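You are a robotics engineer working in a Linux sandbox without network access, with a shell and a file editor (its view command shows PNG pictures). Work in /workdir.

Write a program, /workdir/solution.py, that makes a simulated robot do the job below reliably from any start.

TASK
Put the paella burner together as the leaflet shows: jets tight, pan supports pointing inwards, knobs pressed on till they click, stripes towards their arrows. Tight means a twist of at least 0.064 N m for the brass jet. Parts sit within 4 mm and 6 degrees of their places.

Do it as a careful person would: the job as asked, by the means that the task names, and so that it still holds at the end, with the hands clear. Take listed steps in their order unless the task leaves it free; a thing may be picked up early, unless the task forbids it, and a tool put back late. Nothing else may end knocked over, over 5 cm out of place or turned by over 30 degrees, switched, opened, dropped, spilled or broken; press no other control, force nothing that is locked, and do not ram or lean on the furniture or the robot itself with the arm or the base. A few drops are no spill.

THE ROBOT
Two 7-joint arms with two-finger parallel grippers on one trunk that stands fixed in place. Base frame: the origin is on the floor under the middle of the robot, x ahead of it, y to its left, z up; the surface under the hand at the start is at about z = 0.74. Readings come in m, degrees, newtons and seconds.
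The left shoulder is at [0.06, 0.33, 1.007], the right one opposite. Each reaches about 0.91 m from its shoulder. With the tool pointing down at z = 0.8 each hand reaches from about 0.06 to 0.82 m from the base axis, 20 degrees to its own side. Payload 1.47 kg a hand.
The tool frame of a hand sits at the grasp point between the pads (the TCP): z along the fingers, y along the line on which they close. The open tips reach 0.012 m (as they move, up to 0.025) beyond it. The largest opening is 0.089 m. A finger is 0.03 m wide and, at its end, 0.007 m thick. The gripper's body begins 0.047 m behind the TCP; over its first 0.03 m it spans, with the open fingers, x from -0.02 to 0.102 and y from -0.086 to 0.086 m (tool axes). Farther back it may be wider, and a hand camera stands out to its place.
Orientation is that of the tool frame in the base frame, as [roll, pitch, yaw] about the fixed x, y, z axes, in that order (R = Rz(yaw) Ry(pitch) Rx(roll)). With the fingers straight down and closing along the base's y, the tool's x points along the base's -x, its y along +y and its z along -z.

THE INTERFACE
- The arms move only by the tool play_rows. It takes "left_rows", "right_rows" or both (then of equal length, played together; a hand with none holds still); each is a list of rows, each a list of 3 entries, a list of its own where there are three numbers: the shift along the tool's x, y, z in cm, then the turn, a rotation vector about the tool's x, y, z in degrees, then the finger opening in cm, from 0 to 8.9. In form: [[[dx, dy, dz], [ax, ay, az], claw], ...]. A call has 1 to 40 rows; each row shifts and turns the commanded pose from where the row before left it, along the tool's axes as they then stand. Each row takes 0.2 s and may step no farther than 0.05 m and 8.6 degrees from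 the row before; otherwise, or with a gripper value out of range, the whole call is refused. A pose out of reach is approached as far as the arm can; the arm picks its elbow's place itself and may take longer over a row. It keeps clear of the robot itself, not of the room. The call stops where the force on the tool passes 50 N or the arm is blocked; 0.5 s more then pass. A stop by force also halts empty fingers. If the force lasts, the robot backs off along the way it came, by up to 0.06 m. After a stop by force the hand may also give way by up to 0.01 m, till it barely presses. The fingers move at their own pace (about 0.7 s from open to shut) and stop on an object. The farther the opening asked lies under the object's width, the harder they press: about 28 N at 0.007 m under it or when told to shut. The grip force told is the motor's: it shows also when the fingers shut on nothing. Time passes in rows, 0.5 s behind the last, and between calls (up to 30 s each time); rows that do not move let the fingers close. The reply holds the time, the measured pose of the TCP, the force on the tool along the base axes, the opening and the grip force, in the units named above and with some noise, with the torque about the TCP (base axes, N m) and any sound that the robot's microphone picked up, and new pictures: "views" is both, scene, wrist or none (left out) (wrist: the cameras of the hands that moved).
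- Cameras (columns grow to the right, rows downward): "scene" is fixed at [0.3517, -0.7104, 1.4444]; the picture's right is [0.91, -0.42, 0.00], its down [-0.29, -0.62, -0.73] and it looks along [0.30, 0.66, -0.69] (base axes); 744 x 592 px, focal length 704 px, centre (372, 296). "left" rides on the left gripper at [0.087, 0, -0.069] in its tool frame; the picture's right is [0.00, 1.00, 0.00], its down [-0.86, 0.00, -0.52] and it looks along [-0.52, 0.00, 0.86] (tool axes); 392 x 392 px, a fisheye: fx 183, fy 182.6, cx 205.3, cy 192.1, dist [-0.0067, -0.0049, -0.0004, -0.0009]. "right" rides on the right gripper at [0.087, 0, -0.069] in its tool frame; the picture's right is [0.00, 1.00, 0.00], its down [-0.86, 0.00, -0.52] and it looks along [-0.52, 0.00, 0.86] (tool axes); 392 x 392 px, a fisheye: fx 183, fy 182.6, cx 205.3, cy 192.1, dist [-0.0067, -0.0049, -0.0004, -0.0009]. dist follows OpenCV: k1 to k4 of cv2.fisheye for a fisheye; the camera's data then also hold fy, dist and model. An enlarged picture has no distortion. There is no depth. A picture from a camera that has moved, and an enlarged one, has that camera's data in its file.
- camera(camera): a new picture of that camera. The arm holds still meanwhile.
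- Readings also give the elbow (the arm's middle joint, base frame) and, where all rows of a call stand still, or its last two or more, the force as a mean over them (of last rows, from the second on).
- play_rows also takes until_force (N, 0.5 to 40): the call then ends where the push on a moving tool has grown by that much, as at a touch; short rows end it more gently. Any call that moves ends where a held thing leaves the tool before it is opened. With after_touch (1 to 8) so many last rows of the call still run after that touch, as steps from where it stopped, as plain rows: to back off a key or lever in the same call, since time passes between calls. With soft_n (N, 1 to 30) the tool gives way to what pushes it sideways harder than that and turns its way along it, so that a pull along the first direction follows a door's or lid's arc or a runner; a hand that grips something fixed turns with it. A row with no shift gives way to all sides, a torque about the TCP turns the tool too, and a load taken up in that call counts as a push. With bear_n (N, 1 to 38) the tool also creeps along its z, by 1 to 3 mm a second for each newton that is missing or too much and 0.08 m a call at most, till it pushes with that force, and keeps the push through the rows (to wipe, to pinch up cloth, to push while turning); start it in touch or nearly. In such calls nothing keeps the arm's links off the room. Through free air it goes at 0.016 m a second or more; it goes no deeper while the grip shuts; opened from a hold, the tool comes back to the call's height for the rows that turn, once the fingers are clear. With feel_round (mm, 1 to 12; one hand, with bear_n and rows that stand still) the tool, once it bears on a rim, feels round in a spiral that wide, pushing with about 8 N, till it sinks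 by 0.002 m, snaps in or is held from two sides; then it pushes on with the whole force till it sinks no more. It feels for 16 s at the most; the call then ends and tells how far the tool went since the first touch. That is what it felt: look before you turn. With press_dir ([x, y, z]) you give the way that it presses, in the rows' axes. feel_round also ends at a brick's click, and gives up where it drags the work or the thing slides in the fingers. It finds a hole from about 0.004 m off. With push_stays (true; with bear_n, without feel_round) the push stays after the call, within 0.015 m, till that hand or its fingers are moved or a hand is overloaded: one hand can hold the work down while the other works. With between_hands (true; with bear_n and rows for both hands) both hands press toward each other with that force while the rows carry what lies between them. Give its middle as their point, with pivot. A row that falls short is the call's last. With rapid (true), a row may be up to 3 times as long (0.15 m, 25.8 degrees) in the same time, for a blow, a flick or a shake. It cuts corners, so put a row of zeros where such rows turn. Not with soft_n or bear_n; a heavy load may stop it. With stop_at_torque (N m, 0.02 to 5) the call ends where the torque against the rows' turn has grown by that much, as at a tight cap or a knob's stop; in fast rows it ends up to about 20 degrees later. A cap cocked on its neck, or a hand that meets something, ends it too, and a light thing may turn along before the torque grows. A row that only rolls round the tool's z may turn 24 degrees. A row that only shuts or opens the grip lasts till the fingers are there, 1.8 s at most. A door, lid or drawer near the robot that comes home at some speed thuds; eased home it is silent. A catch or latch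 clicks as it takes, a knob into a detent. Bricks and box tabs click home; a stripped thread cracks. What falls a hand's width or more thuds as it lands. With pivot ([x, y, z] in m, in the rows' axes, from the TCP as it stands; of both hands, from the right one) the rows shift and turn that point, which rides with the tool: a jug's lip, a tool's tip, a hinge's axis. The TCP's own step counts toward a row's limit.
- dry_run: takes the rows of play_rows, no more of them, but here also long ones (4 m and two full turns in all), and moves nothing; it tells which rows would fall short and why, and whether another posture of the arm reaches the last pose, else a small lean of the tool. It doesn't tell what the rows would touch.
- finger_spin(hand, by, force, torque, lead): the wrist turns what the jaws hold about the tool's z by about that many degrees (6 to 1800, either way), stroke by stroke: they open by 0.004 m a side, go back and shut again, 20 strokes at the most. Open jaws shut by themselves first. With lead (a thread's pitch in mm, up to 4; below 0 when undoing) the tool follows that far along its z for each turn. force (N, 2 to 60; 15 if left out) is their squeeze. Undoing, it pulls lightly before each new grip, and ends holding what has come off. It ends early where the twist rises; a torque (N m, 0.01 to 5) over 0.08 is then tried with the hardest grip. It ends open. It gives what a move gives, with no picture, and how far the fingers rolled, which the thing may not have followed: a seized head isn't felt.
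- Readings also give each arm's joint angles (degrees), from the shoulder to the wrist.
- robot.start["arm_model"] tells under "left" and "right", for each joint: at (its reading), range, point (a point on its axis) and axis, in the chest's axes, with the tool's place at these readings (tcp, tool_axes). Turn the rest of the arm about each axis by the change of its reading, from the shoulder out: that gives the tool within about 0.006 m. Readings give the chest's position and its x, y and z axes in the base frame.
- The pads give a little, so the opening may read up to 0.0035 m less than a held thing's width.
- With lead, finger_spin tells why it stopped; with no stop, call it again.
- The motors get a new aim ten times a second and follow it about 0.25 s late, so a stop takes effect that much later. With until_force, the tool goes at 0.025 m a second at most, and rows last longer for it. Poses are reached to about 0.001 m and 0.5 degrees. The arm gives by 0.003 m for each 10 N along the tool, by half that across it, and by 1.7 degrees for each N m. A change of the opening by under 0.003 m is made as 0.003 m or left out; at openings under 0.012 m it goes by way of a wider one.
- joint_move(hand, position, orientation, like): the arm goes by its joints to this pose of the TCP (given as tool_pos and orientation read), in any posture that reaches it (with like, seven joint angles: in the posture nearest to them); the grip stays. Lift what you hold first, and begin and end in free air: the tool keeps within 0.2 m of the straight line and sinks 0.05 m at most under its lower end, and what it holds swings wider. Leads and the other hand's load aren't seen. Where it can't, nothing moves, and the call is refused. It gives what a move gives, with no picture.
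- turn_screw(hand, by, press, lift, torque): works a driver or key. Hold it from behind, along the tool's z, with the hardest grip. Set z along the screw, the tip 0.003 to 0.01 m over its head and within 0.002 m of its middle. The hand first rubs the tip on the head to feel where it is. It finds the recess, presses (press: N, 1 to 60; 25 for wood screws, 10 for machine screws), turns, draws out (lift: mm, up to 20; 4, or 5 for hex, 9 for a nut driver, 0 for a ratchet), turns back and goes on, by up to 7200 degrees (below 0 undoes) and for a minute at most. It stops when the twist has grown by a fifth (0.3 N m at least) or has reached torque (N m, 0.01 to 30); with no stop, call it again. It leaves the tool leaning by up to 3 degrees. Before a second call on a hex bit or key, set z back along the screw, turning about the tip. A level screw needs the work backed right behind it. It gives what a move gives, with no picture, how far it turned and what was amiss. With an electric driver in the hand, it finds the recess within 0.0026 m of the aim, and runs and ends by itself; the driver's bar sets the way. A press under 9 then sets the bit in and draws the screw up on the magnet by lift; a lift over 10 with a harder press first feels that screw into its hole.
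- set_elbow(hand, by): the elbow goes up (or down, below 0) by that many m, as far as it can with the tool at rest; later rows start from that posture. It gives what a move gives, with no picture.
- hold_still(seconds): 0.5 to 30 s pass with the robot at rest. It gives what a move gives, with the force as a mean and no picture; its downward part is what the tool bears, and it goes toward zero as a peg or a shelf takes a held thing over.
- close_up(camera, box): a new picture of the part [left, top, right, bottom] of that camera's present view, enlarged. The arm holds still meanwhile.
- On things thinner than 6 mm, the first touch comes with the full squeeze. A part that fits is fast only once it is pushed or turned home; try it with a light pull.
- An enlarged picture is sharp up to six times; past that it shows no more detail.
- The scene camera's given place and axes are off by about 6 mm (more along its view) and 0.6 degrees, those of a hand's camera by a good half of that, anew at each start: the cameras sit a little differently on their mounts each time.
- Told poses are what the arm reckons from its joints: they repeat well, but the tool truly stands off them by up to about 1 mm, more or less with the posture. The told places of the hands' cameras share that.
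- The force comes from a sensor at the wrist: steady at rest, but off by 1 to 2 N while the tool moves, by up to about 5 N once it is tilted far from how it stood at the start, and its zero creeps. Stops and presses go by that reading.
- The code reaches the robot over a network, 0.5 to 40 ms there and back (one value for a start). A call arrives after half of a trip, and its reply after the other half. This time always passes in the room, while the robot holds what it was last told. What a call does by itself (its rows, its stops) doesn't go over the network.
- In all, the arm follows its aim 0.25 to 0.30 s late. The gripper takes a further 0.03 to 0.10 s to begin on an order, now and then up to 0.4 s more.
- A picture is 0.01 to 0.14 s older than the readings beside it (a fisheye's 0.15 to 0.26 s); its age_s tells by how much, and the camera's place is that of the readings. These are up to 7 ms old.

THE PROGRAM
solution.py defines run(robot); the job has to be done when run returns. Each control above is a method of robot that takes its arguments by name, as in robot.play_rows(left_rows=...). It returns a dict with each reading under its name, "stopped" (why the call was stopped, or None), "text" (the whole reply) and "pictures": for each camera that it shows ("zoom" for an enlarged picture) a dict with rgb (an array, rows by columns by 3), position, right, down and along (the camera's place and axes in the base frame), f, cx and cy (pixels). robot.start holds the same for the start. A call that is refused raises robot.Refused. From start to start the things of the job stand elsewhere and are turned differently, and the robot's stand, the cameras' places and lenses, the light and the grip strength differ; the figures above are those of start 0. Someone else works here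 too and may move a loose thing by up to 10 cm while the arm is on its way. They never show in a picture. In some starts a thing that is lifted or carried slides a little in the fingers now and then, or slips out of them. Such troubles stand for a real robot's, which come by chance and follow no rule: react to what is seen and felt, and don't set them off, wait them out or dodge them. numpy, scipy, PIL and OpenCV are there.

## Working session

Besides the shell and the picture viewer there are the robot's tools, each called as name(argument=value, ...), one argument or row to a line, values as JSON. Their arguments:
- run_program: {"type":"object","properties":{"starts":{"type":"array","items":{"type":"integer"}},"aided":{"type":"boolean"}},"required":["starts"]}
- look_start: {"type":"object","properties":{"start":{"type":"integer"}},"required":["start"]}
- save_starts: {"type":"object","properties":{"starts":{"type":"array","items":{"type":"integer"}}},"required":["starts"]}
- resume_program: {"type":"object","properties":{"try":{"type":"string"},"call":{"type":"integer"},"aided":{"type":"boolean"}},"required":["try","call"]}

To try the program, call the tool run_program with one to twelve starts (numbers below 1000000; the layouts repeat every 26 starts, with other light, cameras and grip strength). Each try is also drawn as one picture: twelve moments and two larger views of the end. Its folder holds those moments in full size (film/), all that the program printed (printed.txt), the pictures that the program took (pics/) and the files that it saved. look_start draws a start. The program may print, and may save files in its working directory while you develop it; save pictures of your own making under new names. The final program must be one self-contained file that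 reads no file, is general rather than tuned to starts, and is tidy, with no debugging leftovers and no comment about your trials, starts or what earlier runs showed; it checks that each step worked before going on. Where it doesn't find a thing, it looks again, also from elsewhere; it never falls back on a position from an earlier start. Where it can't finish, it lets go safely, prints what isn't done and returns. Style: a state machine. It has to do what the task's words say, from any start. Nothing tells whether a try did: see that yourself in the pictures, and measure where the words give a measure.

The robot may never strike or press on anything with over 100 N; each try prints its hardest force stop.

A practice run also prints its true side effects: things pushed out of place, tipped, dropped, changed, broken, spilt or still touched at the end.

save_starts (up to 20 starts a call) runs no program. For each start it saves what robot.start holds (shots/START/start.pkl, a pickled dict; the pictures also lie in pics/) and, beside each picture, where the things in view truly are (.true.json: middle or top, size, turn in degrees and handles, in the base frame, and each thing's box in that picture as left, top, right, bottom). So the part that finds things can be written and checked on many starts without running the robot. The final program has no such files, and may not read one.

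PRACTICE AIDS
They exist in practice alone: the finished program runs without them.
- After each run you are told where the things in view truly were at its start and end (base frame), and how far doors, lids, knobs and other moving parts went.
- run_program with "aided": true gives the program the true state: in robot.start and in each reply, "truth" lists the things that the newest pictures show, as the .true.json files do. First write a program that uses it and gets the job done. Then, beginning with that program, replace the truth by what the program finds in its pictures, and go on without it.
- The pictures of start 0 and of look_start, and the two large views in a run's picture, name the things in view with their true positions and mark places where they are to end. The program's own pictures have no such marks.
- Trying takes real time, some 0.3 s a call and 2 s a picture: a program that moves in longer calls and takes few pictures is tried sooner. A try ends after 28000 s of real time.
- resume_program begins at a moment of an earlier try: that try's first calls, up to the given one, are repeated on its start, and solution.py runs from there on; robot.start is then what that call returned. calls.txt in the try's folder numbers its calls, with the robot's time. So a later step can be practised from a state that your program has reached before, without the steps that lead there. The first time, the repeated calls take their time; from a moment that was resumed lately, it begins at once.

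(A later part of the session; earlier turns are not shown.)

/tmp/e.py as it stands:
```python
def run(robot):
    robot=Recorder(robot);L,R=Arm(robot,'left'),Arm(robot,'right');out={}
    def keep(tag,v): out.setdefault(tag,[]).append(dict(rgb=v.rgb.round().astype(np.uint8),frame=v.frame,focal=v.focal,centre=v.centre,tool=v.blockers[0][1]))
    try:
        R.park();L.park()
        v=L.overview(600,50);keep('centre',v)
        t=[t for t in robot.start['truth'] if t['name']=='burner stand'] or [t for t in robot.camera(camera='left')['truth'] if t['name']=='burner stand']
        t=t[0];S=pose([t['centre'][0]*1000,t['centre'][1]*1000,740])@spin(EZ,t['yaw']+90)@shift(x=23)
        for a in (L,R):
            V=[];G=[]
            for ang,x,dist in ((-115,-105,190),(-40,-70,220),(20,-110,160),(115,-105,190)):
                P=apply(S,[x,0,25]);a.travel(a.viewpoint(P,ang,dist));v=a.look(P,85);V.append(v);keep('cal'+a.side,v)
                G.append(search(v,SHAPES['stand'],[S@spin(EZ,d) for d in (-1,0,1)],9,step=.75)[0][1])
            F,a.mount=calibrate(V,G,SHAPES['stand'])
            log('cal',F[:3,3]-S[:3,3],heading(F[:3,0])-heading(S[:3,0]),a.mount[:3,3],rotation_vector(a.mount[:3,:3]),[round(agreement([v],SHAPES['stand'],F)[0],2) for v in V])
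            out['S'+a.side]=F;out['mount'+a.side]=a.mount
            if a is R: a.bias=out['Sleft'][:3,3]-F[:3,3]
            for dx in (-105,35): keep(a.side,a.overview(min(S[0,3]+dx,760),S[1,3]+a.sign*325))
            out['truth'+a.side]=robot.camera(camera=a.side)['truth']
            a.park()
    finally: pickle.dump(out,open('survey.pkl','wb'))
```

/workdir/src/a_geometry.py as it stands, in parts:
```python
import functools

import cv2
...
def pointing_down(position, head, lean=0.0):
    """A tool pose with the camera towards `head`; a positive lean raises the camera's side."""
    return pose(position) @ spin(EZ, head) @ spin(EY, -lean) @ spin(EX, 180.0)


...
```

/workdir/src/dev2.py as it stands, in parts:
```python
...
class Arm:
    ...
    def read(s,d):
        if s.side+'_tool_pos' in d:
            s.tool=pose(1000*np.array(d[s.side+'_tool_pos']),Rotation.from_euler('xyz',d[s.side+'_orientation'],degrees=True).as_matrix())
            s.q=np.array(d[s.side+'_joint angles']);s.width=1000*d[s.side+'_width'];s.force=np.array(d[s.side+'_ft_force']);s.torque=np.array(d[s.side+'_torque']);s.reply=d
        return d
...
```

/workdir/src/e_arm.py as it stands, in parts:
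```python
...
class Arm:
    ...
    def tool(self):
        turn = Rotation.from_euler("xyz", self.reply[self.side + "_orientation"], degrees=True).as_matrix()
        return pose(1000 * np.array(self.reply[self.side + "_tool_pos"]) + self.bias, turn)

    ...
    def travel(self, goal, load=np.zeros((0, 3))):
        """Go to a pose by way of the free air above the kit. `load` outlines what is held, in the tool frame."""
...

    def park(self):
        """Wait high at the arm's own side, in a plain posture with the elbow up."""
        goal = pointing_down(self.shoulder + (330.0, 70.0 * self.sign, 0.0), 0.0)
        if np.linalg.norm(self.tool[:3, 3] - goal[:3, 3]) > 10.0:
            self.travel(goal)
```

View /workdir/v/a.png

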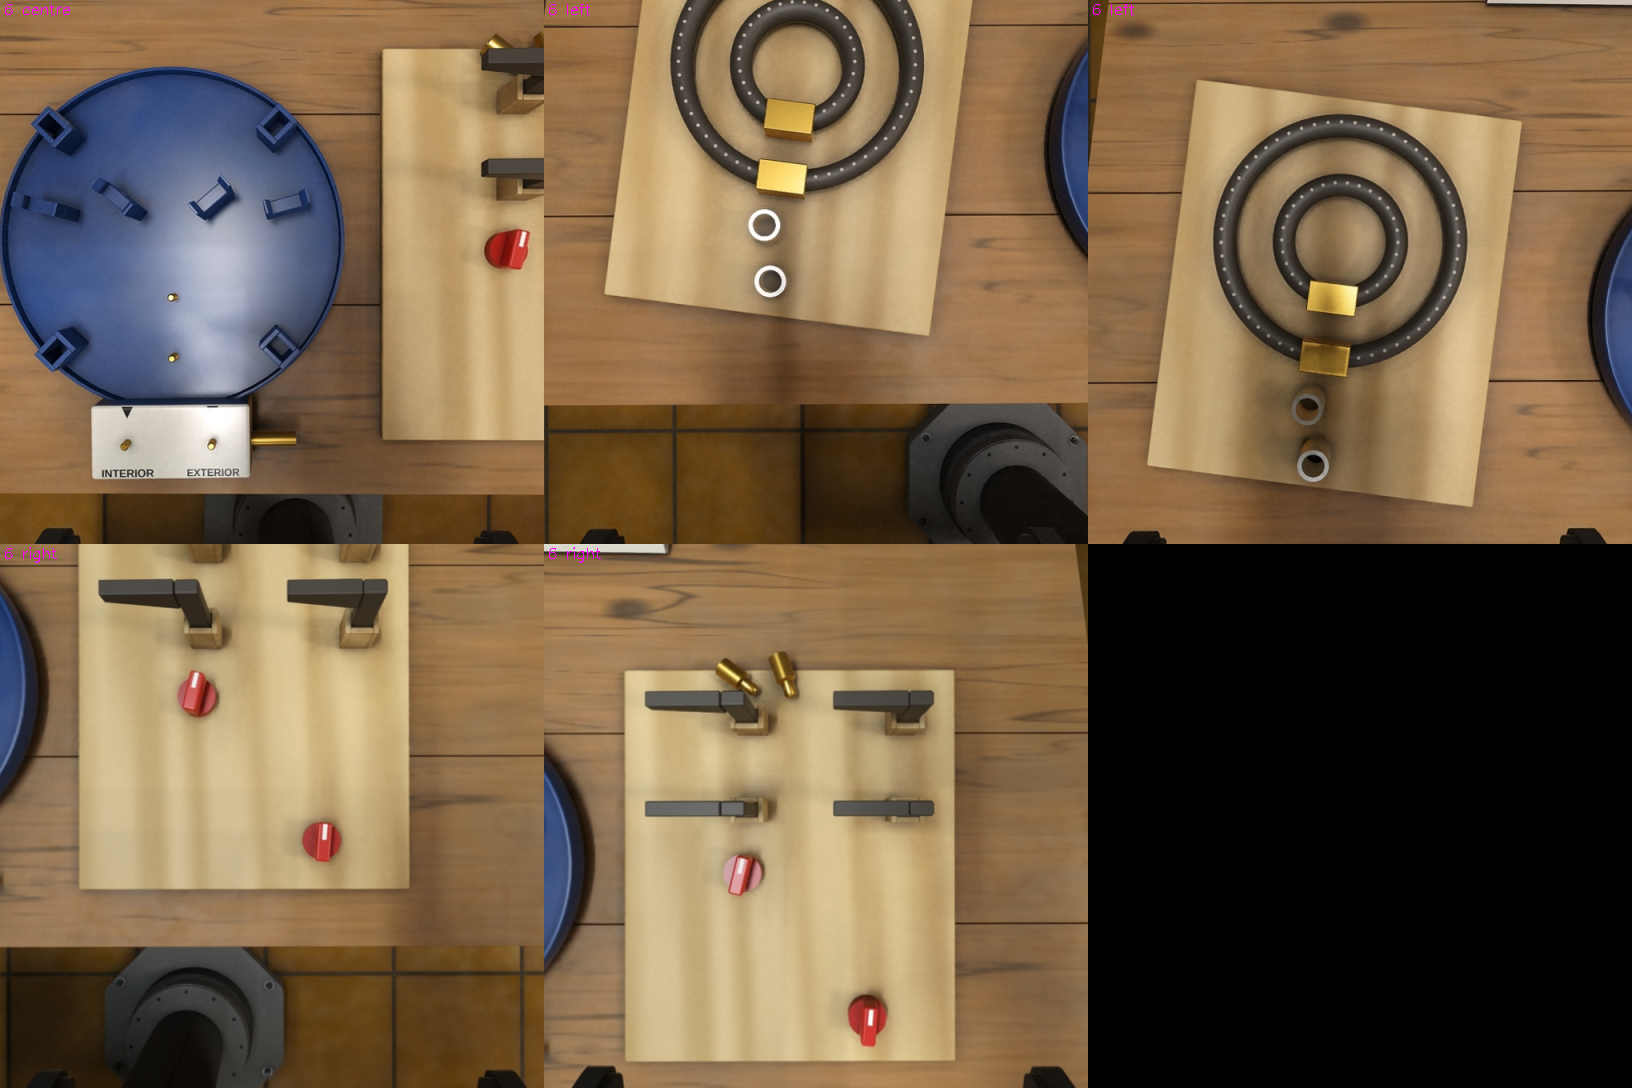

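```bash
cd /workdir && python3 - <<'EOF'
s=open('src/e_arm.py').read()
a=s.index('    def park(self):')
s=s[:a]+'''    def park(self):
        """Wait high at the arm's own side, in a plain posture with the elbow up."""
        goal = pointing_down(self.shoulder + (330.0, 70.0 * self.sign, 0.0), 0.0)
        if np.linalg.norm(self.tool[:3, 3] - goal[:3, 3]) > 10.0:
            self.travel(goal)
        if abs(self.reply[self.side + "_joint angles"][2]) > 25.0:
            with contextlib.suppress(self.robot.Refused):
                self.reply = self.robot.joint_move(
                    hand=self.side, position=((goal[:3, 3] - self.bias) / 1000).tolist(),
                    orientation=[180.0, 0.0, 0.0], like=[-12.0, -27.0, 0.0, 136.0, 0.0, 71.0, -12.0])
'''
open('src/e_arm.py','w').write(s)
s=open('src/a_geometry.py').read()
open('src/a_geometry.py','w').write(s.replace("import functools\n","import contextlib\nimport functools\n"))
EOF
sed -i 's/for dx in (-105,35): keep(a.side,a.overview(min(S\[0,3\]+dx,760)/for dx in (-80,50): keep(a.side,a.overview(min(S[0,3]+dx,785)/' /tmp/e.py; cat src/[a-e]_*.py src/z_rec.py /tmp/e.py > solution.py
```

```text
(no output)
```

run_program(
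  starts=[0,1,2,3,4,5,7,8,9,10,11,12],
  aided=true,
)

```text
start 0: the program ran to its end; ended at 65 s after 47 calls; force stops 0; side effects: none; picture: runs/018_start0/film.png
truly, at the start (base frame, m): burner stand middle [0.657, -0.033, 0.768], turned -91.0 degrees; air collar middle [0.52, 0.439, 0.751], turned 171.0 degrees; large burner ring middle [0.672, 0.406, 0.759], turned -178.0 degrees; air collar middle [0.559, 0.34, 0.762], turned -164.0 degrees; small burner ring middle [0.709, 0.212, 0.759], turned -144.0 degrees; pan support middle [0.712, -0.279, 0.788], turned -92.0 degrees; pan support middle [0.642, -0.277, 0.788], turned -92.0 degrees; pan support middle [0.708, -0.399, 0.788], turned -92.0 degrees; pan support middle [0.638, -0.397, 0.788], turned -92.0 degrees; brass jet middle [0.586, -0.365, 0.758], turned -113.0 degrees; gas knob middle [0.468, -0.287, 0.762], turned -95.0 degrees; brass jet middle [0.549, -0.274, 0.758], turned 152.0 degrees; gas knob middle [0.538, -0.386, 0.762], turned -66.0 degrees; ring board middle [0.64, 0.279, 0.745], turned -89.0 degrees; support board middle [0.595, -0.33, 0.76], turned -92.0 degrees
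truly, at the end (base frame, m): burner stand middle [0.657, -0.033, 0.768], turned -91.0 degrees; air collar middle [0.52, 0.439, 0.751], turned 171.0 degrees; large burner ring middle [0.672, 0.406, 0.759], turned -178.0 degrees; air collar middle [0.559, 0.34, 0.762], turned -164.0 degrees; small burner ring middle [0.709, 0.212, 0.759], turned -144.0 degrees; pan support middle [0.712, -0.279, 0.788], turned -92.0 degrees; pan support middle [0.642, -0.277, 0.788], turned -92.0 degrees; pan support middle [0.708, -0.399, 0.788], turned -92.0 degrees; pan support middle [0.638, -0.397, 0.788], turned -92.0 degrees; brass jet middle [0.586, -0.365, 0.758], turned -113.0 degrees; gas knob middle [0.468, -0.287, 0.762], turned -95.0 degrees; brass jet middle [0.549, -0.274, 0.758], turned 152.0 degrees; gas knob middle [0.538, -0.386, 0.762], turned -66.0 degrees; support board middle [0.595, -0.33, 0.76], turned -92.0 degrees; ring board middle [0.64, 0.279, 0.745], turned -89.0 degrees

start 1: the program ran to its end; ended at 69 s after 49 calls; force stops 0; side effects: none; picture: runs/018_start1/film.png
truly, at the start (base frame, m): burner stand middle [0.698, -0.012, 0.768], turned -91.0 degrees; air collar middle [0.578, 0.269, 0.762], turned 153.0 degrees; large burner ring middle [0.736, 0.304, 0.759], turned 20.0 degrees; air collar middle [0.571, 0.418, 0.762], turned 75.0 degrees; small burner ring middle [0.728, 0.3, 0.759], turned -87.0 degrees; pan support middle [0.791, -0.267, 0.788], turned -89.0 degrees; pan support middle [0.721, -0.268, 0.788], turned -89.0 degrees; pan support middle [0.792, -0.387, 0.788], turned -89.0 degrees; pan support middle [0.722, -0.388, 0.788], turned -89.0 degrees; brass jet middle [0.519, -0.256, 0.758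], turned -61.0 degrees; gas knob middle [0.613, -0.373, 0.762], turned 11.0 degrees; brass jet middle [0.848, -0.34, 0.752], turned 132.0 degrees; gas knob middle [0.685, -0.253, 0.762], turned 96.0 degrees; ring board middle [0.685, 0.298, 0.745], turned -87.0 degrees; support board middle [0.676, -0.323, 0.76], turned -89.0 degrees
truly, at the end (base frame, m): burner stand middle [0.698, -0.012, 0.768], turned -91.0 degrees; air collar middle [0.578, 0.269, 0.762], turned 153.0 degrees; large burner ring middle [0.736, 0.304, 0.759], turned 20.0 degrees; air collar middle [0.571, 0.418, 0.762], turned 75.0 degrees; small burner ring middle [0.728, 0.3, 0.759], turned -87.0 degrees; pan support middle [0.791, -0.267, 0.788], turned -89.0 degrees; pan support middle [0.721, -0.268, 0.788], turned -89.0 degrees; pan support middle [0.792, -0.387, 0.788], turned -89.0 degrees; pan support middle [0.722, -0.388, 0.788], turned -89.0 degrees; brass jet middle [0.519, -0.256, 0.758], turned -61.0 degrees; gas knob middle [0.613, -0.373, 0.762], turned 11.0 degrees; brass jet middle [0.848, -0.34, 0.752], turned 132.0 degrees; gas knob middle [0.685, -0.253, 0.762], turned 96.0 degrees; support board middle [0.676, -0.323, 0.76], turned -89.0 degrees; ring board middle [0.685, 0.298, 0.745], turned -87.0 degrees

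start 2: the program ran to its end; ended at 68 s after 47 calls; force stops 0; side effects: none; picture: runs/018_start2/film.png
truly, at the start (base frame, m): burner stand middle [0.688, 0.117, 0.768], turned -92.0 degrees; air collar middle [0.574, 0.541, 0.762], turned 37.0 degrees; large burner ring middle [0.741, 0.424, 0.759], turned -96.0 degrees; air collar middle [0.599, 0.397, 0.762], turned 128.0 degrees; small burner ring middle [0.742, 0.424, 0.759], turned -96.0 degrees; pan support middle [0.79, -0.118, 0.788], turned -90.0 degrees; pan support middle [0.72, -0.118, 0.788], turned -90.0 degrees; pan support middle [0.79, -0.238, 0.788], turned -90.0 degrees; pan support middle [0.72, -0.238, 0.788], turned -90.0 degrees; brass jet middle [0.668, -0.183, 0.758], turned -127.0 degrees; gas knob middle [0.534, -0.159, 0.762], turned 12.0 degrees; brass jet middle [0.637, -0.099, 0.758], turned -64.0 degrees; gas knob middle [0.606, -0.181, 0.762], turned 169.0 degrees
truly, at the end (base frame, m): burner stand middle [0.688, 0.117, 0.768], turned -92.0 degrees; air collar middle [0.574, 0.541, 0.762], turned 37.0 degrees; large burner ring middle [0.741, 0.424, 0.759], turned -96.0 degrees; air collar middle [0.599, 0.397, 0.762], turned 128.0 degrees; small burner ring middle [0.742, 0.424, 0.759], turned -96.0 degrees; pan support middle [0.79, -0.118, 0.788], turned -90.0 degrees; pan support middle [0.72, -0.118, 0.788], turned -90.0 degrees; pan support middle [0.79, -0.238, 0.788], turned -90.0 degrees; pan support middle [0.72, -0.238, 0.788], turned -90.0 degrees; brass jet middle [0.668, -0.183, 0.758], turned -127.0 degrees; gas knob middle [0.534, -0.159, 0.762], turned 12.0 degrees; brass jet middle [0.637, -0.099, 0.758], turned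 -64.0 degrees; gas knob middle [0.606, -0.181, 0.762], turned 169.0 degrees; ring board middle [0.699, 0.428, 0.745], turned -96.0 degrees

start 3: the program ran to its end; ended at 71 s after 49 calls; force stops 0; side effects: none; picture: runs/018_start3/film.png
truly, at the start (base frame, m): burner stand middle [0.613, 0.122, 0.768], turned -89.0 degrees; air collar middle [0.446, 0.56, 0.762], turned -142.0 degrees; large burner ring middle [0.611, 0.428, 0.759], turned -18.0 degrees; air collar middle [0.427, 0.385, 0.762], turned 34.0 degrees; small burner ring middle [0.658, 0.487, 0.777], turned -61.0 degrees; pan support middle [0.691, -0.123, 0.788], turned -91.0 degrees; pan support middle [0.621, -0.122, 0.788], turned -91.0 degrees; pan support middle [0.688, -0.243, 0.788], turned -91.0 degrees; pan support middle [0.618, -0.242, 0.788], turned -91.0 degrees; brass jet middle [0.439, -0.221, 0.758], turned 28.0 degrees; gas knob middle [0.563, -0.185, 0.762], turned -97.0 degrees; brass jet middle [0.424, -0.177, 0.758], turned -163.0 degrees; gas knob middle [0.525, -0.238, 0.762], turned -174.0 degrees; support board middle [0.575, -0.176, 0.76], turned -91.0 degrees; ring board middle [0.57, 0.441, 0.745], turned -84.0 degrees
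truly, at the end (base frame, m): burner stand middle [0.613, 0.122, 0.768], turned -89.0 degrees; air collar middle [0.446, 0.56, 0.762], turned -142.0 degrees; large burner ring middle [0.611, 0.428, 0.759], turned -18.0 degrees; air collar middle [0.427, 0.385, 0.762], turned 34.0 degrees; small burner ring middle [0.658, 0.487, 0.777], turned -61.0 degrees; pan support middle [0.691, -0.123, 0.788], turned -91.0 degrees; pan support middle [0.621, -0.122, 0.788], turned -91.0 degrees; pan support middle [0.688, -0.243, 0.788], turned -91.0 degrees; pan support middle [0.618, -0.242, 0.788], turned -91.0 degrees; brass jet middle [0.439, -0.221, 0.758], turned 28.0 degrees; gas knob middle [0.563, -0.185, 0.762], turned -97.0 degrees; brass jet middle [0.424, -0.177, 0.758], turned -163.0 degrees; gas knob middle [0.525, -0.238, 0.762], turned -174.0 degrees; ring board middle [0.57, 0.441, 0.745], turned -84.0 degrees; support board middle [0.575, -0.176, 0.76], turned -91.0 degrees

start 4: the program ran to its end; ended at 68 s after 49 calls; force stops 0; side effects: none; picture: runs/018_start4/film.png
truly, at the start (base frame, m): burner stand middle [0.649, -0.018, 0.768], turned -93.0 degrees; air collar middle [0.517, 0.314, 0.762], turned -129.0 degrees; large burner ring middle [0.676, 0.327, 0.759], turned -103.0 degrees; air collar middle [0.462, 0.341, 0.762], turned 13.0 degrees; small burner ring middle [0.69, 0.32, 0.759], turned -98.0 degrees; pan support middle [0.74, -0.288, 0.788], turned -97.0 degrees; pan support middle [0.67, -0.28, 0.788], turned -97.0 degrees; pan support middle [0.726, -0.407, 0.788], turned -97.0 degrees; pan support middle [0.656, -0.399, 0.788], turned -97.0 degrees; brass jet middle [0.588, -0.255, 0.767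], turned -97.0 degrees; gas knob middle [0.532, -0.307, 0.762], turned -67.0 degrees; brass jet middle [0.625, -0.329, 0.758], turned 14.0 degrees; gas knob middle [0.606, -0.385, 0.762], turned -21.0 degrees; ring board middle [0.619, 0.307, 0.745], turned -91.0 degrees; support board middle [0.619, -0.329, 0.76], turned -97.0 degrees
truly, at the end (base frame, m): burner stand middle [0.649, -0.018, 0.768], turned -93.0 degrees; air collar middle [0.517, 0.314, 0.762], turned -129.0 degrees; large burner ring middle [0.676, 0.327, 0.759], turned -103.0 degrees; air collar middle [0.462, 0.341, 0.762], turned 13.0 degrees; small burner ring middle [0.69, 0.32, 0.759], turned -98.0 degrees; pan support middle [0.74, -0.288, 0.788], turned -97.0 degrees; pan support middle [0.67, -0.28, 0.788], turned -97.0 degrees; pan support middle [0.726, -0.407, 0.788], turned -97.0 degrees; pan support middle [0.656, -0.399, 0.788], turned -97.0 degrees; brass jet middle [0.588, -0.255, 0.767], turned -97.0 degrees; gas knob middle [0.532, -0.307, 0.762], turned -67.0 degrees; brass jet middle [0.625, -0.329, 0.758], turned 14.0 degrees; gas knob middle [0.606, -0.385, 0.762], turned -21.0 degrees; support board middle [0.619, -0.329, 0.76], turned -97.0 degrees; ring board middle [0.619, 0.307, 0.745], turned -91.0 degrees

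start 5: the program ran to its end; ended at 72 s after 49 calls; force stops 0; side effects: none; picture: runs/018_start5/film.png
truly, at the start (base frame, m): burner stand middle [0.581, 0.03, 0.768], turned -90.0 degrees; air collar middle [0.409, 0.405, 0.762], turned 144.0 degrees; large burner ring middle [0.613, 0.367, 0.759], turned -87.0 degrees; air collar middle [0.464, 0.438, 0.762], turned -96.0 degrees; small burner ring middle [0.613, 0.367, 0.759], turned -87.0 degrees; pan support middle [0.715, -0.223, 0.788], turned -93.0 degrees; pan support middle [0.645, -0.219, 0.788], turned -93.0 degrees; pan support middle [0.708, -0.342, 0.788], turned -93.0 degrees; pan support middle [0.638, -0.339, 0.788], turned -93.0 degrees; brass jet middle [0.643, -0.279, 0.758], turned 1.0 degrees; gas knob middle [0.527, -0.275, 0.762], turned -118.0 degrees; brass jet middle [0.476, -0.265, 0.758], turned 64.0 degrees; gas knob middle [0.435, -0.317, 0.762], turned 40.0 degrees; support board middle [0.597, -0.271, 0.76], turned -93.0 degrees; ring board middle [0.571, 0.364, 0.745], turned -87.0 degrees
truly, at the end (base frame, m): burner stand middle [0.581, 0.03, 0.768], turned -90.0 degrees; air collar middle [0.409, 0.405, 0.762], turned 144.0 degrees; large burner ring middle [0.613, 0.367, 0.759], turned -87.0 degrees; air collar middle [0.464, 0.438, 0.762], turned -96.0 degrees; small burner ring middle [0.613, 0.367, 0.759], turned -87.0 degrees; pan support middle [0.715, -0.223, 0.788], turned -93.0 degrees; pan support middle [0.645, -0.219, 0.788], turned -93.0 degrees; pan support middle [0.708, -0.342, 0.788], turned -93.0 degrees; pan support middle [0.638, -0.339, 0.788], turned -93.0 degrees; brass jet middle [0.643, -0.279, 0.758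], turned 1.0 degrees; gas knob middle [0.527, -0.275, 0.762], turned -118.0 degrees; brass jet middle [0.476, -0.265, 0.758], turned 64.0 degrees; gas knob middle [0.435, -0.317, 0.762], turned 40.0 degrees; ring board middle [0.571, 0.364, 0.745], turned -87.0 degrees; support board middle [0.597, -0.271, 0.76], turned -93.0 degrees

start 7: the program ran to its end; ended at 70 s after 49 calls; force stops 0; side effects: none; picture: runs/018_start7/film.png
truly, at the start (base frame, m): burner stand middle [0.7, -0.023, 0.768], turned -90.0 degrees; air collar middle [0.575, 0.238, 0.762], turned -104.0 degrees; large burner ring middle [0.742, 0.303, 0.759], turned -89.0 degrees; air collar middle [0.533, 0.382, 0.762], turned 23.0 degrees; small burner ring middle [0.743, 0.287, 0.759], turned -85.0 degrees; pan support middle [0.79, -0.268, 0.788], turned -90.0 degrees; pan support middle [0.72, -0.268, 0.788], turned -90.0 degrees; pan support middle [0.79, -0.388, 0.788], turned -90.0 degrees; pan support middle [0.72, -0.388, 0.788], turned -90.0 degrees; brass jet middle [0.758, -0.289, 0.758], turned 35.0 degrees; gas knob middle [0.587, -0.25, 0.762], turned -54.0 degrees; brass jet middle [0.629, -0.382, 0.758], turned 66.0 degrees; gas knob middle [0.581, -0.37, 0.762], turned -148.0 degrees; ring board middle [0.701, 0.283, 0.745], turned -85.0 degrees; support board middle [0.675, -0.323, 0.76], turned -90.0 degrees
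truly, at the end (base frame, m): burner stand middle [0.7, -0.023, 0.768], turned -90.0 degrees; air collar middle [0.575, 0.238, 0.762], turned -104.0 degrees; large burner ring middle [0.742, 0.303, 0.759], turned -89.0 degrees; air collar middle [0.533, 0.382, 0.762], turned 23.0 degrees; small burner ring middle [0.743, 0.287, 0.759], turned -85.0 degrees; pan support middle [0.79, -0.268, 0.788], turned -90.0 degrees; pan support middle [0.72, -0.268, 0.788], turned -90.0 degrees; pan support middle [0.79, -0.388, 0.788], turned -90.0 degrees; pan support middle [0.72, -0.388, 0.788], turned -90.0 degrees; brass jet middle [0.758, -0.289, 0.758], turned 35.0 degrees; gas knob middle [0.587, -0.25, 0.762], turned -54.0 degrees; brass jet middle [0.629, -0.382, 0.758], turned 66.0 degrees; gas knob middle [0.581, -0.37, 0.762], turned -148.0 degrees; support board middle [0.675, -0.323, 0.76], turned -90.0 degrees; ring board middle [0.701, 0.283, 0.745], turned -85.0 degrees

start 8: the program ran to its end; ended at 69 s after 48 calls; force stops 0; side effects: none; picture: runs/018_start8/film.png
truly, at the start (base frame, m): burner stand middle [0.566, 0.082, 0.768], turned -92.0 degrees; air collar middle [0.455, 0.468, 0.762], turned 68.0 degrees; large burner ring middle [0.617, 0.401, 0.759], turned 176.0 degrees; air collar middle [0.445, 0.537, 0.751], turned 9.0 degrees; small burner ring middle [0.618, 0.377, 0.759], turned -90.0 degrees; pan support middle [0.706, -0.17, 0.788], turned -81.0 degrees; pan support middle [0.637, -0.181, 0.788], turned -81.0 degrees; pan support middle [0.725, -0.289, 0.788], turned -81.0 degrees; pan support middle [0.655, -0.299, 0.788], turned -81.0 degrees; brass jet middle [0.605, -0.222, 0.758], turned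 109.0 degrees; gas knob middle [0.552, -0.255, 0.762], turned -109.0 degrees; brass jet middle [0.685, -0.242, 0.758], turned -60.0 degrees; gas knob middle [0.478, -0.269, 0.762], turned -4.0 degrees; ring board middle [0.575, 0.377, 0.745], turned -90.0 degrees
truly, at the end (base frame, m): burner stand middle [0.566, 0.082, 0.768], turned -92.0 degrees; air collar middle [0.455, 0.468, 0.762], turned 68.0 degrees; large burner ring middle [0.617, 0.401, 0.759], turned 176.0 degrees; air collar middle [0.445, 0.537, 0.751], turned 9.0 degrees; small burner ring middle [0.618, 0.377, 0.759], turned -90.0 degrees; pan support middle [0.706, -0.17, 0.788], turned -81.0 degrees; pan support middle [0.637, -0.181, 0.788], turned -81.0 degrees; pan support middle [0.725, -0.289, 0.788], turned -81.0 degrees; pan support middle [0.655, -0.299, 0.788], turned -81.0 degrees; brass jet middle [0.605, -0.222, 0.758], turned 109.0 degrees; gas knob middle [0.552, -0.255, 0.762], turned -109.0 degrees; brass jet middle [0.685, -0.242, 0.758], turned -60.0 degrees; gas knob middle [0.478, -0.269, 0.762], turned -4.0 degrees; ring board middle [0.575, 0.377, 0.745], turned -90.0 degrees; support board middle [0.601, -0.241, 0.76], turned -81.0 degrees

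start 9: the program ran to its end; ended at 70 s after 48 calls; force stops 0; side effects: none; picture: runs/018_start9/film.png
truly, at the start (base frame, m): burner stand middle [0.71, 0.122, 0.768], turned -87.0 degrees; air collar middle [0.55, 0.549, 0.762], turned 136.0 degrees; large burner ring middle [0.697, 0.571, 0.765], turned 63.0 degrees; air collar middle [0.505, 0.437, 0.751], turned -78.0 degrees; small burner ring middle [0.752, 0.463, 0.759], turned -98.0 degrees; pan support middle [0.79, -0.118, 0.788], turned -90.0 degrees; pan support middle [0.72, -0.118, 0.788], turned -90.0 degrees; pan support middle [0.79, -0.238, 0.788], turned -90.0 degrees; pan support middle [0.72, -0.238, 0.788], turned -90.0 degrees; brass jet middle [0.625, -0.208, 0.758], turned -56.0 degrees; gas knob middle [0.676, -0.223, 0.762], turned -126.0 degrees; brass jet middle [0.757, -0.226, 0.758], turned -48.0 degrees; gas knob middle [0.756, -0.123, 0.762], turned 173.0 degrees
truly, at the end (base frame, m): burner stand middle [0.71, 0.122, 0.768], turned -87.0 degrees; air collar middle [0.55, 0.549, 0.762], turned 136.0 degrees; large burner ring middle [0.697, 0.571, 0.765], turned 63.0 degrees; air collar middle [0.505, 0.437, 0.751], turned -78.0 degrees; small burner ring middle [0.752, 0.463, 0.759], turned -98.0 degrees; pan support middle [0.79, -0.118, 0.788], turned -90.0 degrees; pan support middle [0.72, -0.118, 0.788], turned -90.0 degrees; pan support middle [0.79, -0.238, 0.788], turned -90.0 degrees; pan support middle [0.72, -0.238, 0.788], turned -90.0 degrees; brass jet middle [0.625, -0.208, 0.758], turned -56.0 degrees; gas knob middle [0.676, -0.223, 0.762], turned -126.0 degrees; brass jet middle [0.757, -0.226, 0.758], turned -48.0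 degrees; gas knob middle [0.756, -0.123, 0.762], turned 173.0 degrees; ring board middle [0.686, 0.458, 0.745], turned -83.0 degrees

start 10: the program ran to its end; ended at 69 s after 47 calls; force stops 0; side effects: none; picture: runs/018_start10/film.png
truly, at the start (base frame, m): burner stand middle [0.686, 0.121, 0.768], turned -90.0 degrees; air collar middle [0.503, 0.538, 0.751], turned 67.0 degrees; large burner ring middle [0.736, 0.451, 0.759], turned -161.0 degrees; air collar middle [0.537, 0.464, 0.762], turned -50.0 degrees; small burner ring middle [0.75, 0.459, 0.759], turned -105.0 degrees; pan support middle [0.791, -0.127, 0.788], turned -93.0 degrees; pan support middle [0.721, -0.123, 0.788], turned -93.0 degrees; pan support middle [0.784, -0.247, 0.788], turned -93.0 degrees; pan support middle [0.714, -0.243, 0.788], turned -93.0 degrees; brass jet middle [0.601, -0.182, 0.758], turned -68.0 degrees; gas knob middle [0.686, -0.131, 0.762], turned -8.0 degrees; brass jet middle [0.646, -0.132, 0.758], turned 22.0 degrees; gas knob middle [0.651, -0.238, 0.762], turned -133.0 degrees
truly, at the end (base frame, m): burner stand middle [0.686, 0.121, 0.768], turned -90.0 degrees; air collar middle [0.503, 0.538, 0.751], turned 67.0 degrees; large burner ring middle [0.736, 0.451, 0.759], turned -161.0 degrees; air collar middle [0.537, 0.464, 0.762], turned -50.0 degrees; small burner ring middle [0.75, 0.459, 0.759], turned -105.0 degrees; pan support middle [0.791, -0.127, 0.788], turned -93.0 degrees; pan support middle [0.721, -0.123, 0.788], turned -93.0 degrees; pan support middle [0.784, -0.247, 0.788], turned -93.0 degrees; pan support middle [0.714, -0.243, 0.788], turned -93.0 degrees; brass jet middle [0.601, -0.182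, 0.758], turned -68.0 degrees; gas knob middle [0.686, -0.131, 0.762], turned -8.0 degrees; brass jet middle [0.646, -0.132, 0.758], turned 22.0 degrees; gas knob middle [0.651, -0.238, 0.762], turned -133.0 degrees; ring board middle [0.685, 0.433, 0.745], turned -95.0 degrees; support board middle [0.673, -0.175, 0.76], turned -93.0 degrees

start 11: the program ran to its end; ended at 70 s after 49 calls; force stops 0; side effects: none; picture: runs/018_start11/film.png
truly, at the start (base frame, m): burner stand middle [0.713, -0.023, 0.768], turned -93.0 degrees; air collar middle [0.537, 0.443, 0.751], turned -8.0 degrees; large burner ring middle [0.717, 0.279, 0.759], turned -90.0 degrees; air collar middle [0.562, 0.259, 0.762], turned -179.0 degrees; small burner ring middle [0.718, 0.279, 0.759], turned -90.0 degrees; pan support middle [0.796, -0.275, 0.788], turned -92.0 degrees; pan support middle [0.726, -0.273, 0.788], turned -92.0 degrees; pan support middle [0.792, -0.395, 0.788], turned -92.0 degrees; pan support middle [0.722, -0.393, 0.788], turned -92.0 degrees; brass jet middle [0.678, -0.306, 0.758], turned -160.0 degrees; gas knob middle [0.533, -0.277, 0.762], turned 164.0 degrees; brass jet middle [0.569, -0.325, 0.758], turned 111.0 degrees; gas knob middle [0.52, -0.381, 0.762], turned 135.0 degrees; ring board middle [0.675, 0.279, 0.745], turned -90.0 degrees; support board middle [0.679, -0.327, 0.76], turned -92.0 degrees
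truly, at the end (base frame, m): burner stand middle [0.713, -0.023, 0.768], turned -93.0 degrees; air collar middle [0.537, 0.443, 0.751], turned -8.0 degrees; large burner ring middle [0.717, 0.279, 0.759], turned -90.0 degrees; air collar middle [0.562, 0.259, 0.762], turned -179.0 degrees; small burner ring middle [0.718, 0.279, 0.759], turned -90.0 degrees; pan support middle [0.796, -0.275, 0.788], turned -92.0 degrees; pan support middle [0.726, -0.273, 0.788], turned -92.0 degrees; pan support middle [0.792, -0.395, 0.788], turned -92.0 degrees; pan support middle [0.722, -0.393, 0.788], turned -92.0 degrees; brass jet middle [0.678, -0.306, 0.758], turned -160.0 degrees; gas knob middle [0.533, -0.277, 0.762], turned 164.0 degrees; brass jet middle [0.569, -0.325, 0.758], turned 111.0 degrees; gas knob middle [0.52, -0.381, 0.762], turned 135.0 degrees; support board middle [0.679, -0.327, 0.76], turned -92.0 degrees; ring board middle [0.675, 0.279, 0.745], turned -90.0 degrees

start 12: the program ran to its end; ended at 69 s after 49 calls; force stops 0; side effects: none; picture: runs/018_start12/film.png
truly, at the start (base frame, m): burner stand middle [0.654, 0.078, 0.768], turned -89.0 degrees; air collar middle [0.497, 0.424, 0.762], turned -80.0 degrees; large burner ring middle [0.68, 0.421, 0.759], turned -27.0 degrees; air collar middle [0.446, 0.331, 0.751], turned -73.0 degrees; small burner ring middle [0.665, 0.407, 0.759], turned -80.0 degrees; pan support middle [0.73, -0.186, 0.788], turned -89.0 degrees; pan support middle [0.66, -0.187, 0.788], turned -89.0 degrees; pan support middle [0.731, -0.306, 0.788], turned -89.0 degrees; pan support middle [0.661, -0.307, 0.788], turned -89.0 degrees; brass jet middle [0.475, -0.229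, 0.758], turned -103.0 degrees; gas knob middle [0.514, -0.179, 0.762], turned 59.0 degrees; brass jet middle [0.63, -0.182, 0.758], turned 88.0 degrees; gas knob middle [0.587, -0.207, 0.762], turned -55.0 degrees; support board middle [0.615, -0.242, 0.76], turned -89.0 degrees; ring board middle [0.623, 0.4, 0.745], turned -80.0 degrees
truly, at the end (base frame, m): burner stand middle [0.654, 0.078, 0.768], turned -89.0 degrees; air collar middle [0.497, 0.424, 0.762], turned -80.0 degrees; large burner ring middle [0.68, 0.421, 0.759], turned -27.0 degrees; air collar middle [0.446, 0.331, 0.751], turned -73.0 degrees; small burner ring middle [0.665, 0.407, 0.759], turned -80.0 degrees; pan support middle [0.73, -0.186, 0.788], turned -89.0 degrees; pan support middle [0.66, -0.187, 0.788], turned -89.0 degrees; pan support middle [0.731, -0.306, 0.788], turned -89.0 degrees; pan support middle [0.661, -0.307, 0.788], turned -89.0 degrees; brass jet middle [0.475, -0.229, 0.758], turned -103.0 degrees; gas knob middle [0.514, -0.179, 0.762], turned 59.0 degrees; brass jet middle [0.63, -0.182, 0.758], turned 88.0 degrees; gas knob middle [0.587, -0.207, 0.762], turned -55.0 degrees; ring board middle [0.623, 0.4, 0.745], turned -80.0 degrees; support board middle [0.615, -0.242, 0.76], turned -89.0 degrees
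```

```bash
cd /workdir; grep -h "^cal\|join\|REFUS" runs/018*/log.txt | sed 's/  */ /g; s/\[ /[/g; s/ \]/]/g' | cut -c1-220
```

```text
cal [0.84 0.56 0.01] 0.20309577876653517 [2.99 -4.07 -0.] [-0.01 0.09 0.02] [0.8, 0.76, 0.89, 0.8]
cal [-1.25 0.92 0.02] 0.4019103129747853 [-2.95 1.36 4.39] [0.26 0.1 -0.11] [0.83, 0.9, 0.88, 0.81]
 #2 7s r join0 {'position': [0.39, -0.4, 1.01], 'orientation': [180.0, 0.0, 0.0], 'like': [-12.0, -27.0, 0.0, 136.0, 0.0, 71.0, -12.0]} [389.9 -399.6 1006.6] q [-12 -27 0 136 0 71 -12] w88.8 f [-0.1, 0.2, 0.2] 
cal [0. 1.23 -0.01] 0.42468662268911384 [-1.91 1.13 -2.38] [-0.03 -0.52 -0.31] [0.81, 0.8, 0.91, 0.79]
cal [-0.09 -2.15 -0.02] 0.077676159305753 [0.22 -3.63 -5.07] [-0.06 -0.33 -0.02] [0.81, 0.86, 0.85, 0.81]
 #49 69s r join0 {'position': [0.39, -0.4, 1.01], 'orientation': [180.0, 0.0, 0.0], 'like': [-12.0, -27.0, 0.0, 136.0, 0.0, 71.0, -12.0]} [389.6 -403.7 1006.2] q [-12 -27 -1 136 0 71 -12] w88.8 f [-0.1, -0.1, 0.0] 
cal [0.7 1.89 -0.01] 0.3644393038783233 [-1.98 3.17 -0.98] [-0.35 0.03 0.08] [0.78, 0.78, 0.9, 0.79]
cal [-0.98 -0.26 -0.01] 0.043242056227045335 [0.97 -1.97 -2.68] [-0.06 -0.19 0.23] [0.76, 0.91, 0.88, 0.81]
 #2 7s r join0 {'position': [0.39, -0.4, 1.01], 'orientation': [180.0, 0.0, 0.0], 'like': [-12.0, -27.0, 0.0, 136.0, 0.0, 71.0, -12.0]} [390.5 -399.7 1006.9] q [-12 -27 0 136 0 71 -12] w88.8 f [-0.2, -0.1, -0.1] 
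cal [0.06 -0.59 0.] -0.3344790647273923 [1.35 -1.64 -1.31] [-0.07 0.12 -0.31] [0.81, 0.79, 0.91, 0.81]
cal [1.78 -0.29 -0.01] -0.4032670196380783 [-1.34 0.74 -1.44] [0.14 0.19 -0.29] [0.78, 0.84, 0.84, 0.77]
 #49 70s r join0 {'position': [0.39, -0.4, 1.01], 'orientation': [180.0, 0.0, 0.0], 'like': [-12.0, -27.0, 0.0, 136.0, 0.0, 71.0, -12.0]} [392.4 -399.5 1007.1] q [-11 -27 0 136 0 71 -11] w88.8 f [0.4, -0.3, -0.1] 
 #2 7s r join0 {'position': [0.39, -0.4, 1.01], 'orientation': [180.0, 0.0, 0.0], 'like': [-12.0, -27.0, 0.0, 136.0, 0.0, 71.0, -12.0]} [389.9 -399.8 1007.1] q [-12 -27 0 136 0 71 -12] w88.9 f [0.0, -0.1, 0.0] 
cal [0.04 0.88 -0.02] -0.132061064970581 [1.42 -2.61 -4.95] [0.26 -0.09 -0.07] [0.79, 0.77, 0.9, 0.77]
cal [-1.08 -2.15 0.] -0.6233509981463345 [2.18 3.67 2.75] [-0.17 -0.16 -0.08] [0.8, 0.92, 0.85, 0.78]
 #49 69s r join0 {'position': [0.39, -0.4, 1.01], 'orientation': [180.0, 0.0, 0.0], 'like': [-12.0, -27.0, 0.0, 136.0, 0.0, 71.0, -12.0]} [389. -403.4 1007.1] q [-12 -27 -1 136 0 71 -12] w88.9 f [0.4, -0.1, 0.0] 
cal [0.33 0.13 -0.02] 0.3244931119046497 [-1.02 -3.79 -6.36] [0. -0.25 0.07] [0.8, 0.75, 0.89, 0.83]
cal [-1.03 0.48 -0.] 0.5487091730777376 [0.59 -4.13 -1.55] [-0.01 0.41 -0.36] [0.79, 0.89, 0.84, 0.78]
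 #2 7s r join0 {'position': [0.39, -0.4, 1.01], 'orientation': [180.0, 0.0, 0.0], 'like': [-12.0, -27.0, 0.0, 136.0, 0.0, 71.0, -12.0]} [389.9 -400. 1006.9] q [-12 -28 0 136 0 71 -12] w88.8 f [-0.2, 0.1, 0.1] 
cal [-1.06 0.79 -0.03] 0.23927342006423413 [0.74 0.63 -5.37] [0.02 0.48 0.03] [0.74, 0.77, 0.91, 0.81]
cal [0.33 0.26 0.01] 0.3335853147875856 [0.2 0.11 1.58] [-0.39 0.08 0.15] [0.82, 0.87, 0.86, 0.75]
 #49 72s r join0 {'position': [0.39, -0.4, 1.01], 'orientation': [180.0, 0.0, 0.0], 'like': [-12.0, -27.0, 0.0, 136.0, 0.0, 71.0, -12.0]} [390.8 -400.4 1006.7] q [-12 -27 0 136 0 71 -12] w88.8 f [0.1, 0.3, -0.2] 
 #2 7s r join0 {'position': [0.39, -0.4, 1.01], 'orientation': [180.0, 0.0, 0.0], 'like': [-12.0, -27.0, 0.0, 136.0, 0.0, 71.0, -12.0]} [389.9 -399.5 1006.7] q [-11 -27 0 136 0 71 -12] w88.8 f [-0.5, 0.3, -0.3] 
cal [0.05 0.37 -0.] 0.007099325488872488 [2.86 2.59 0.8] [0.31 -0.23 0.08] [0.77, 0.77, 0.9, 0.74]
cal [1.11 -0.61 -0.01] 0.14245353678366524 [1.98 1.35 -0.95] [0.2 0.27 -0.06] [0.79, 0.83, 0.85, 0.73]
 #49 68s r join0 {'position': [0.39, -0.4, 1.01], 'orientation': [180.0, 0.0, 0.0], 'like': [-12.0, -27.0, 0.0, 136.0, 0.0, 71.0, -12.0]} [391.5 -401.3 1006.5] q [-12 -27 0 136 0 71 -12] w88.8 f [0.1, 0.6, -0.1] 
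 #2 8s r join0 {'position': [0.39, -0.4, 1.01], 'orientation': [180.0, 0.0, 0.0], 'like': [-12.0, -27.0, 0.0, 136.0, 0.0, 71.0, -12.0]} [390. -399.6 1006.6] q [-11 -27 0 136 0 71 -12] w88.8 f [0.0, 0.4, 0.1] 
cal [1.24 -0.77 -0.04] 0.3770496957308754 [2.92 1.89 -6.83] [0.39 -0.19 -0.06] [0.79, 0.71, 0.78, 0.79]
cal [-0.46 0.21 -0.01] 0.900791716304613 [-1. -0.96 -1.96] [0.02 0.18 -0.06] [0.82, 0.89, 0.86, 0.84]
 #49 72s r join0 {'position': [0.39, -0.4, 1.01], 'orientation': [180.0, 0.0, 0.0], 'like': [-12.0, -27.0, 0.0, 136.0, 0.0, 71.0, -12.0]} [388.1 -399.2 1007.2] q [-12 -28 0 136 0 71 -12] w88.8 f [0.2, -0.1, -0.2] 
 #2 7s r join0 {'position': [0.39, -0.4, 1.01], 'orientation': [180.0, 0.0, 0.0], 'like': [-12.0, -27.0, 0.0, 136.0, 0.0, 71.0, -12.0]} [390.1 -399.6 1006.8] q [-12 -27 0 136 0 71 -12] w88.8 f [0.2, 0.2, 0.0] 
cal [-0.2 0.77 0.03] -0.025925061055278205 [4.28 -0.67 1.23] [0.17 0.2 0.3] [0.83, 0.81, 0.9, 0.74]
cal [1.03 -0.54 -0.01] 0.08978977069178724 [-1.08 3.7 1.04] [0.3 0.17 -0.14] [0.81, 0.89, 0.85, 0.8]
 #49 70s r join0 {'position': [0.39, -0.4, 1.01], 'orientation': [180.0, 0.0, 0.0], 'like': [-12.0, -27.0, 0.0, 136.0, 0.0, 71.0, -12.0]} [391.7 -401.4 1006.2] q [-11 -27 -1 136 0 71 -12] w88.8 f [0.2, 0.1, -0.2] 
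cal [0.25 -0.47 -0.03] -0.4795660016585237 [2.66 -0.82 -6.01] [0.18 -0.23 0.06] [0.81, 0.8, 0.89, 0.75]
cal [0.45 0.59 -0.02] -0.3525569352604534 [-6.1 1.12 -2.72] [0.02 -0.04 0.04] [0.37, 0.31, 0.25, 0.4]
 #48 68s r join0 {'position': [0.39, -0.4, 1.01], 'orientation': [180.0, 0.0, 0.0], 'like': [-12.0, -27.0, 0.0, 136.0, 0.0, 71.0, -12.0]} [390.9 -398.2 1007.3] q [-11 -27 0 136 0 71 -12] w88.7 f [0.2, 0.3, -0.2] 
 #3 13s l join0 {'position': [0.39, 0.4, 1.01], 'orientation': [180.0, 0.0, 0.0], 'like': [-12.0, -27.0, 0.0, 136.0, 0.0, 71.0, -12.0]} [389.5 399.8 1006.8] q [-12 -27 0 136 0 71 -12] w88.9 f [-0.2, -0.1, -0.2] 
cal [0.4 0.46 -0.03] -0.1433532400615558 [-0.1 0.86 -5.8] [0.06 0.1 0.16] [0.82, 0.8, 0.88, 0.83]
cal [-0.12 -2.54 -0.03] -0.15245382218829118 [1.15 1.78 0.42] [0.36 0.01 -0.07] [0.79, 0.87, 0.87, 0.84]
```

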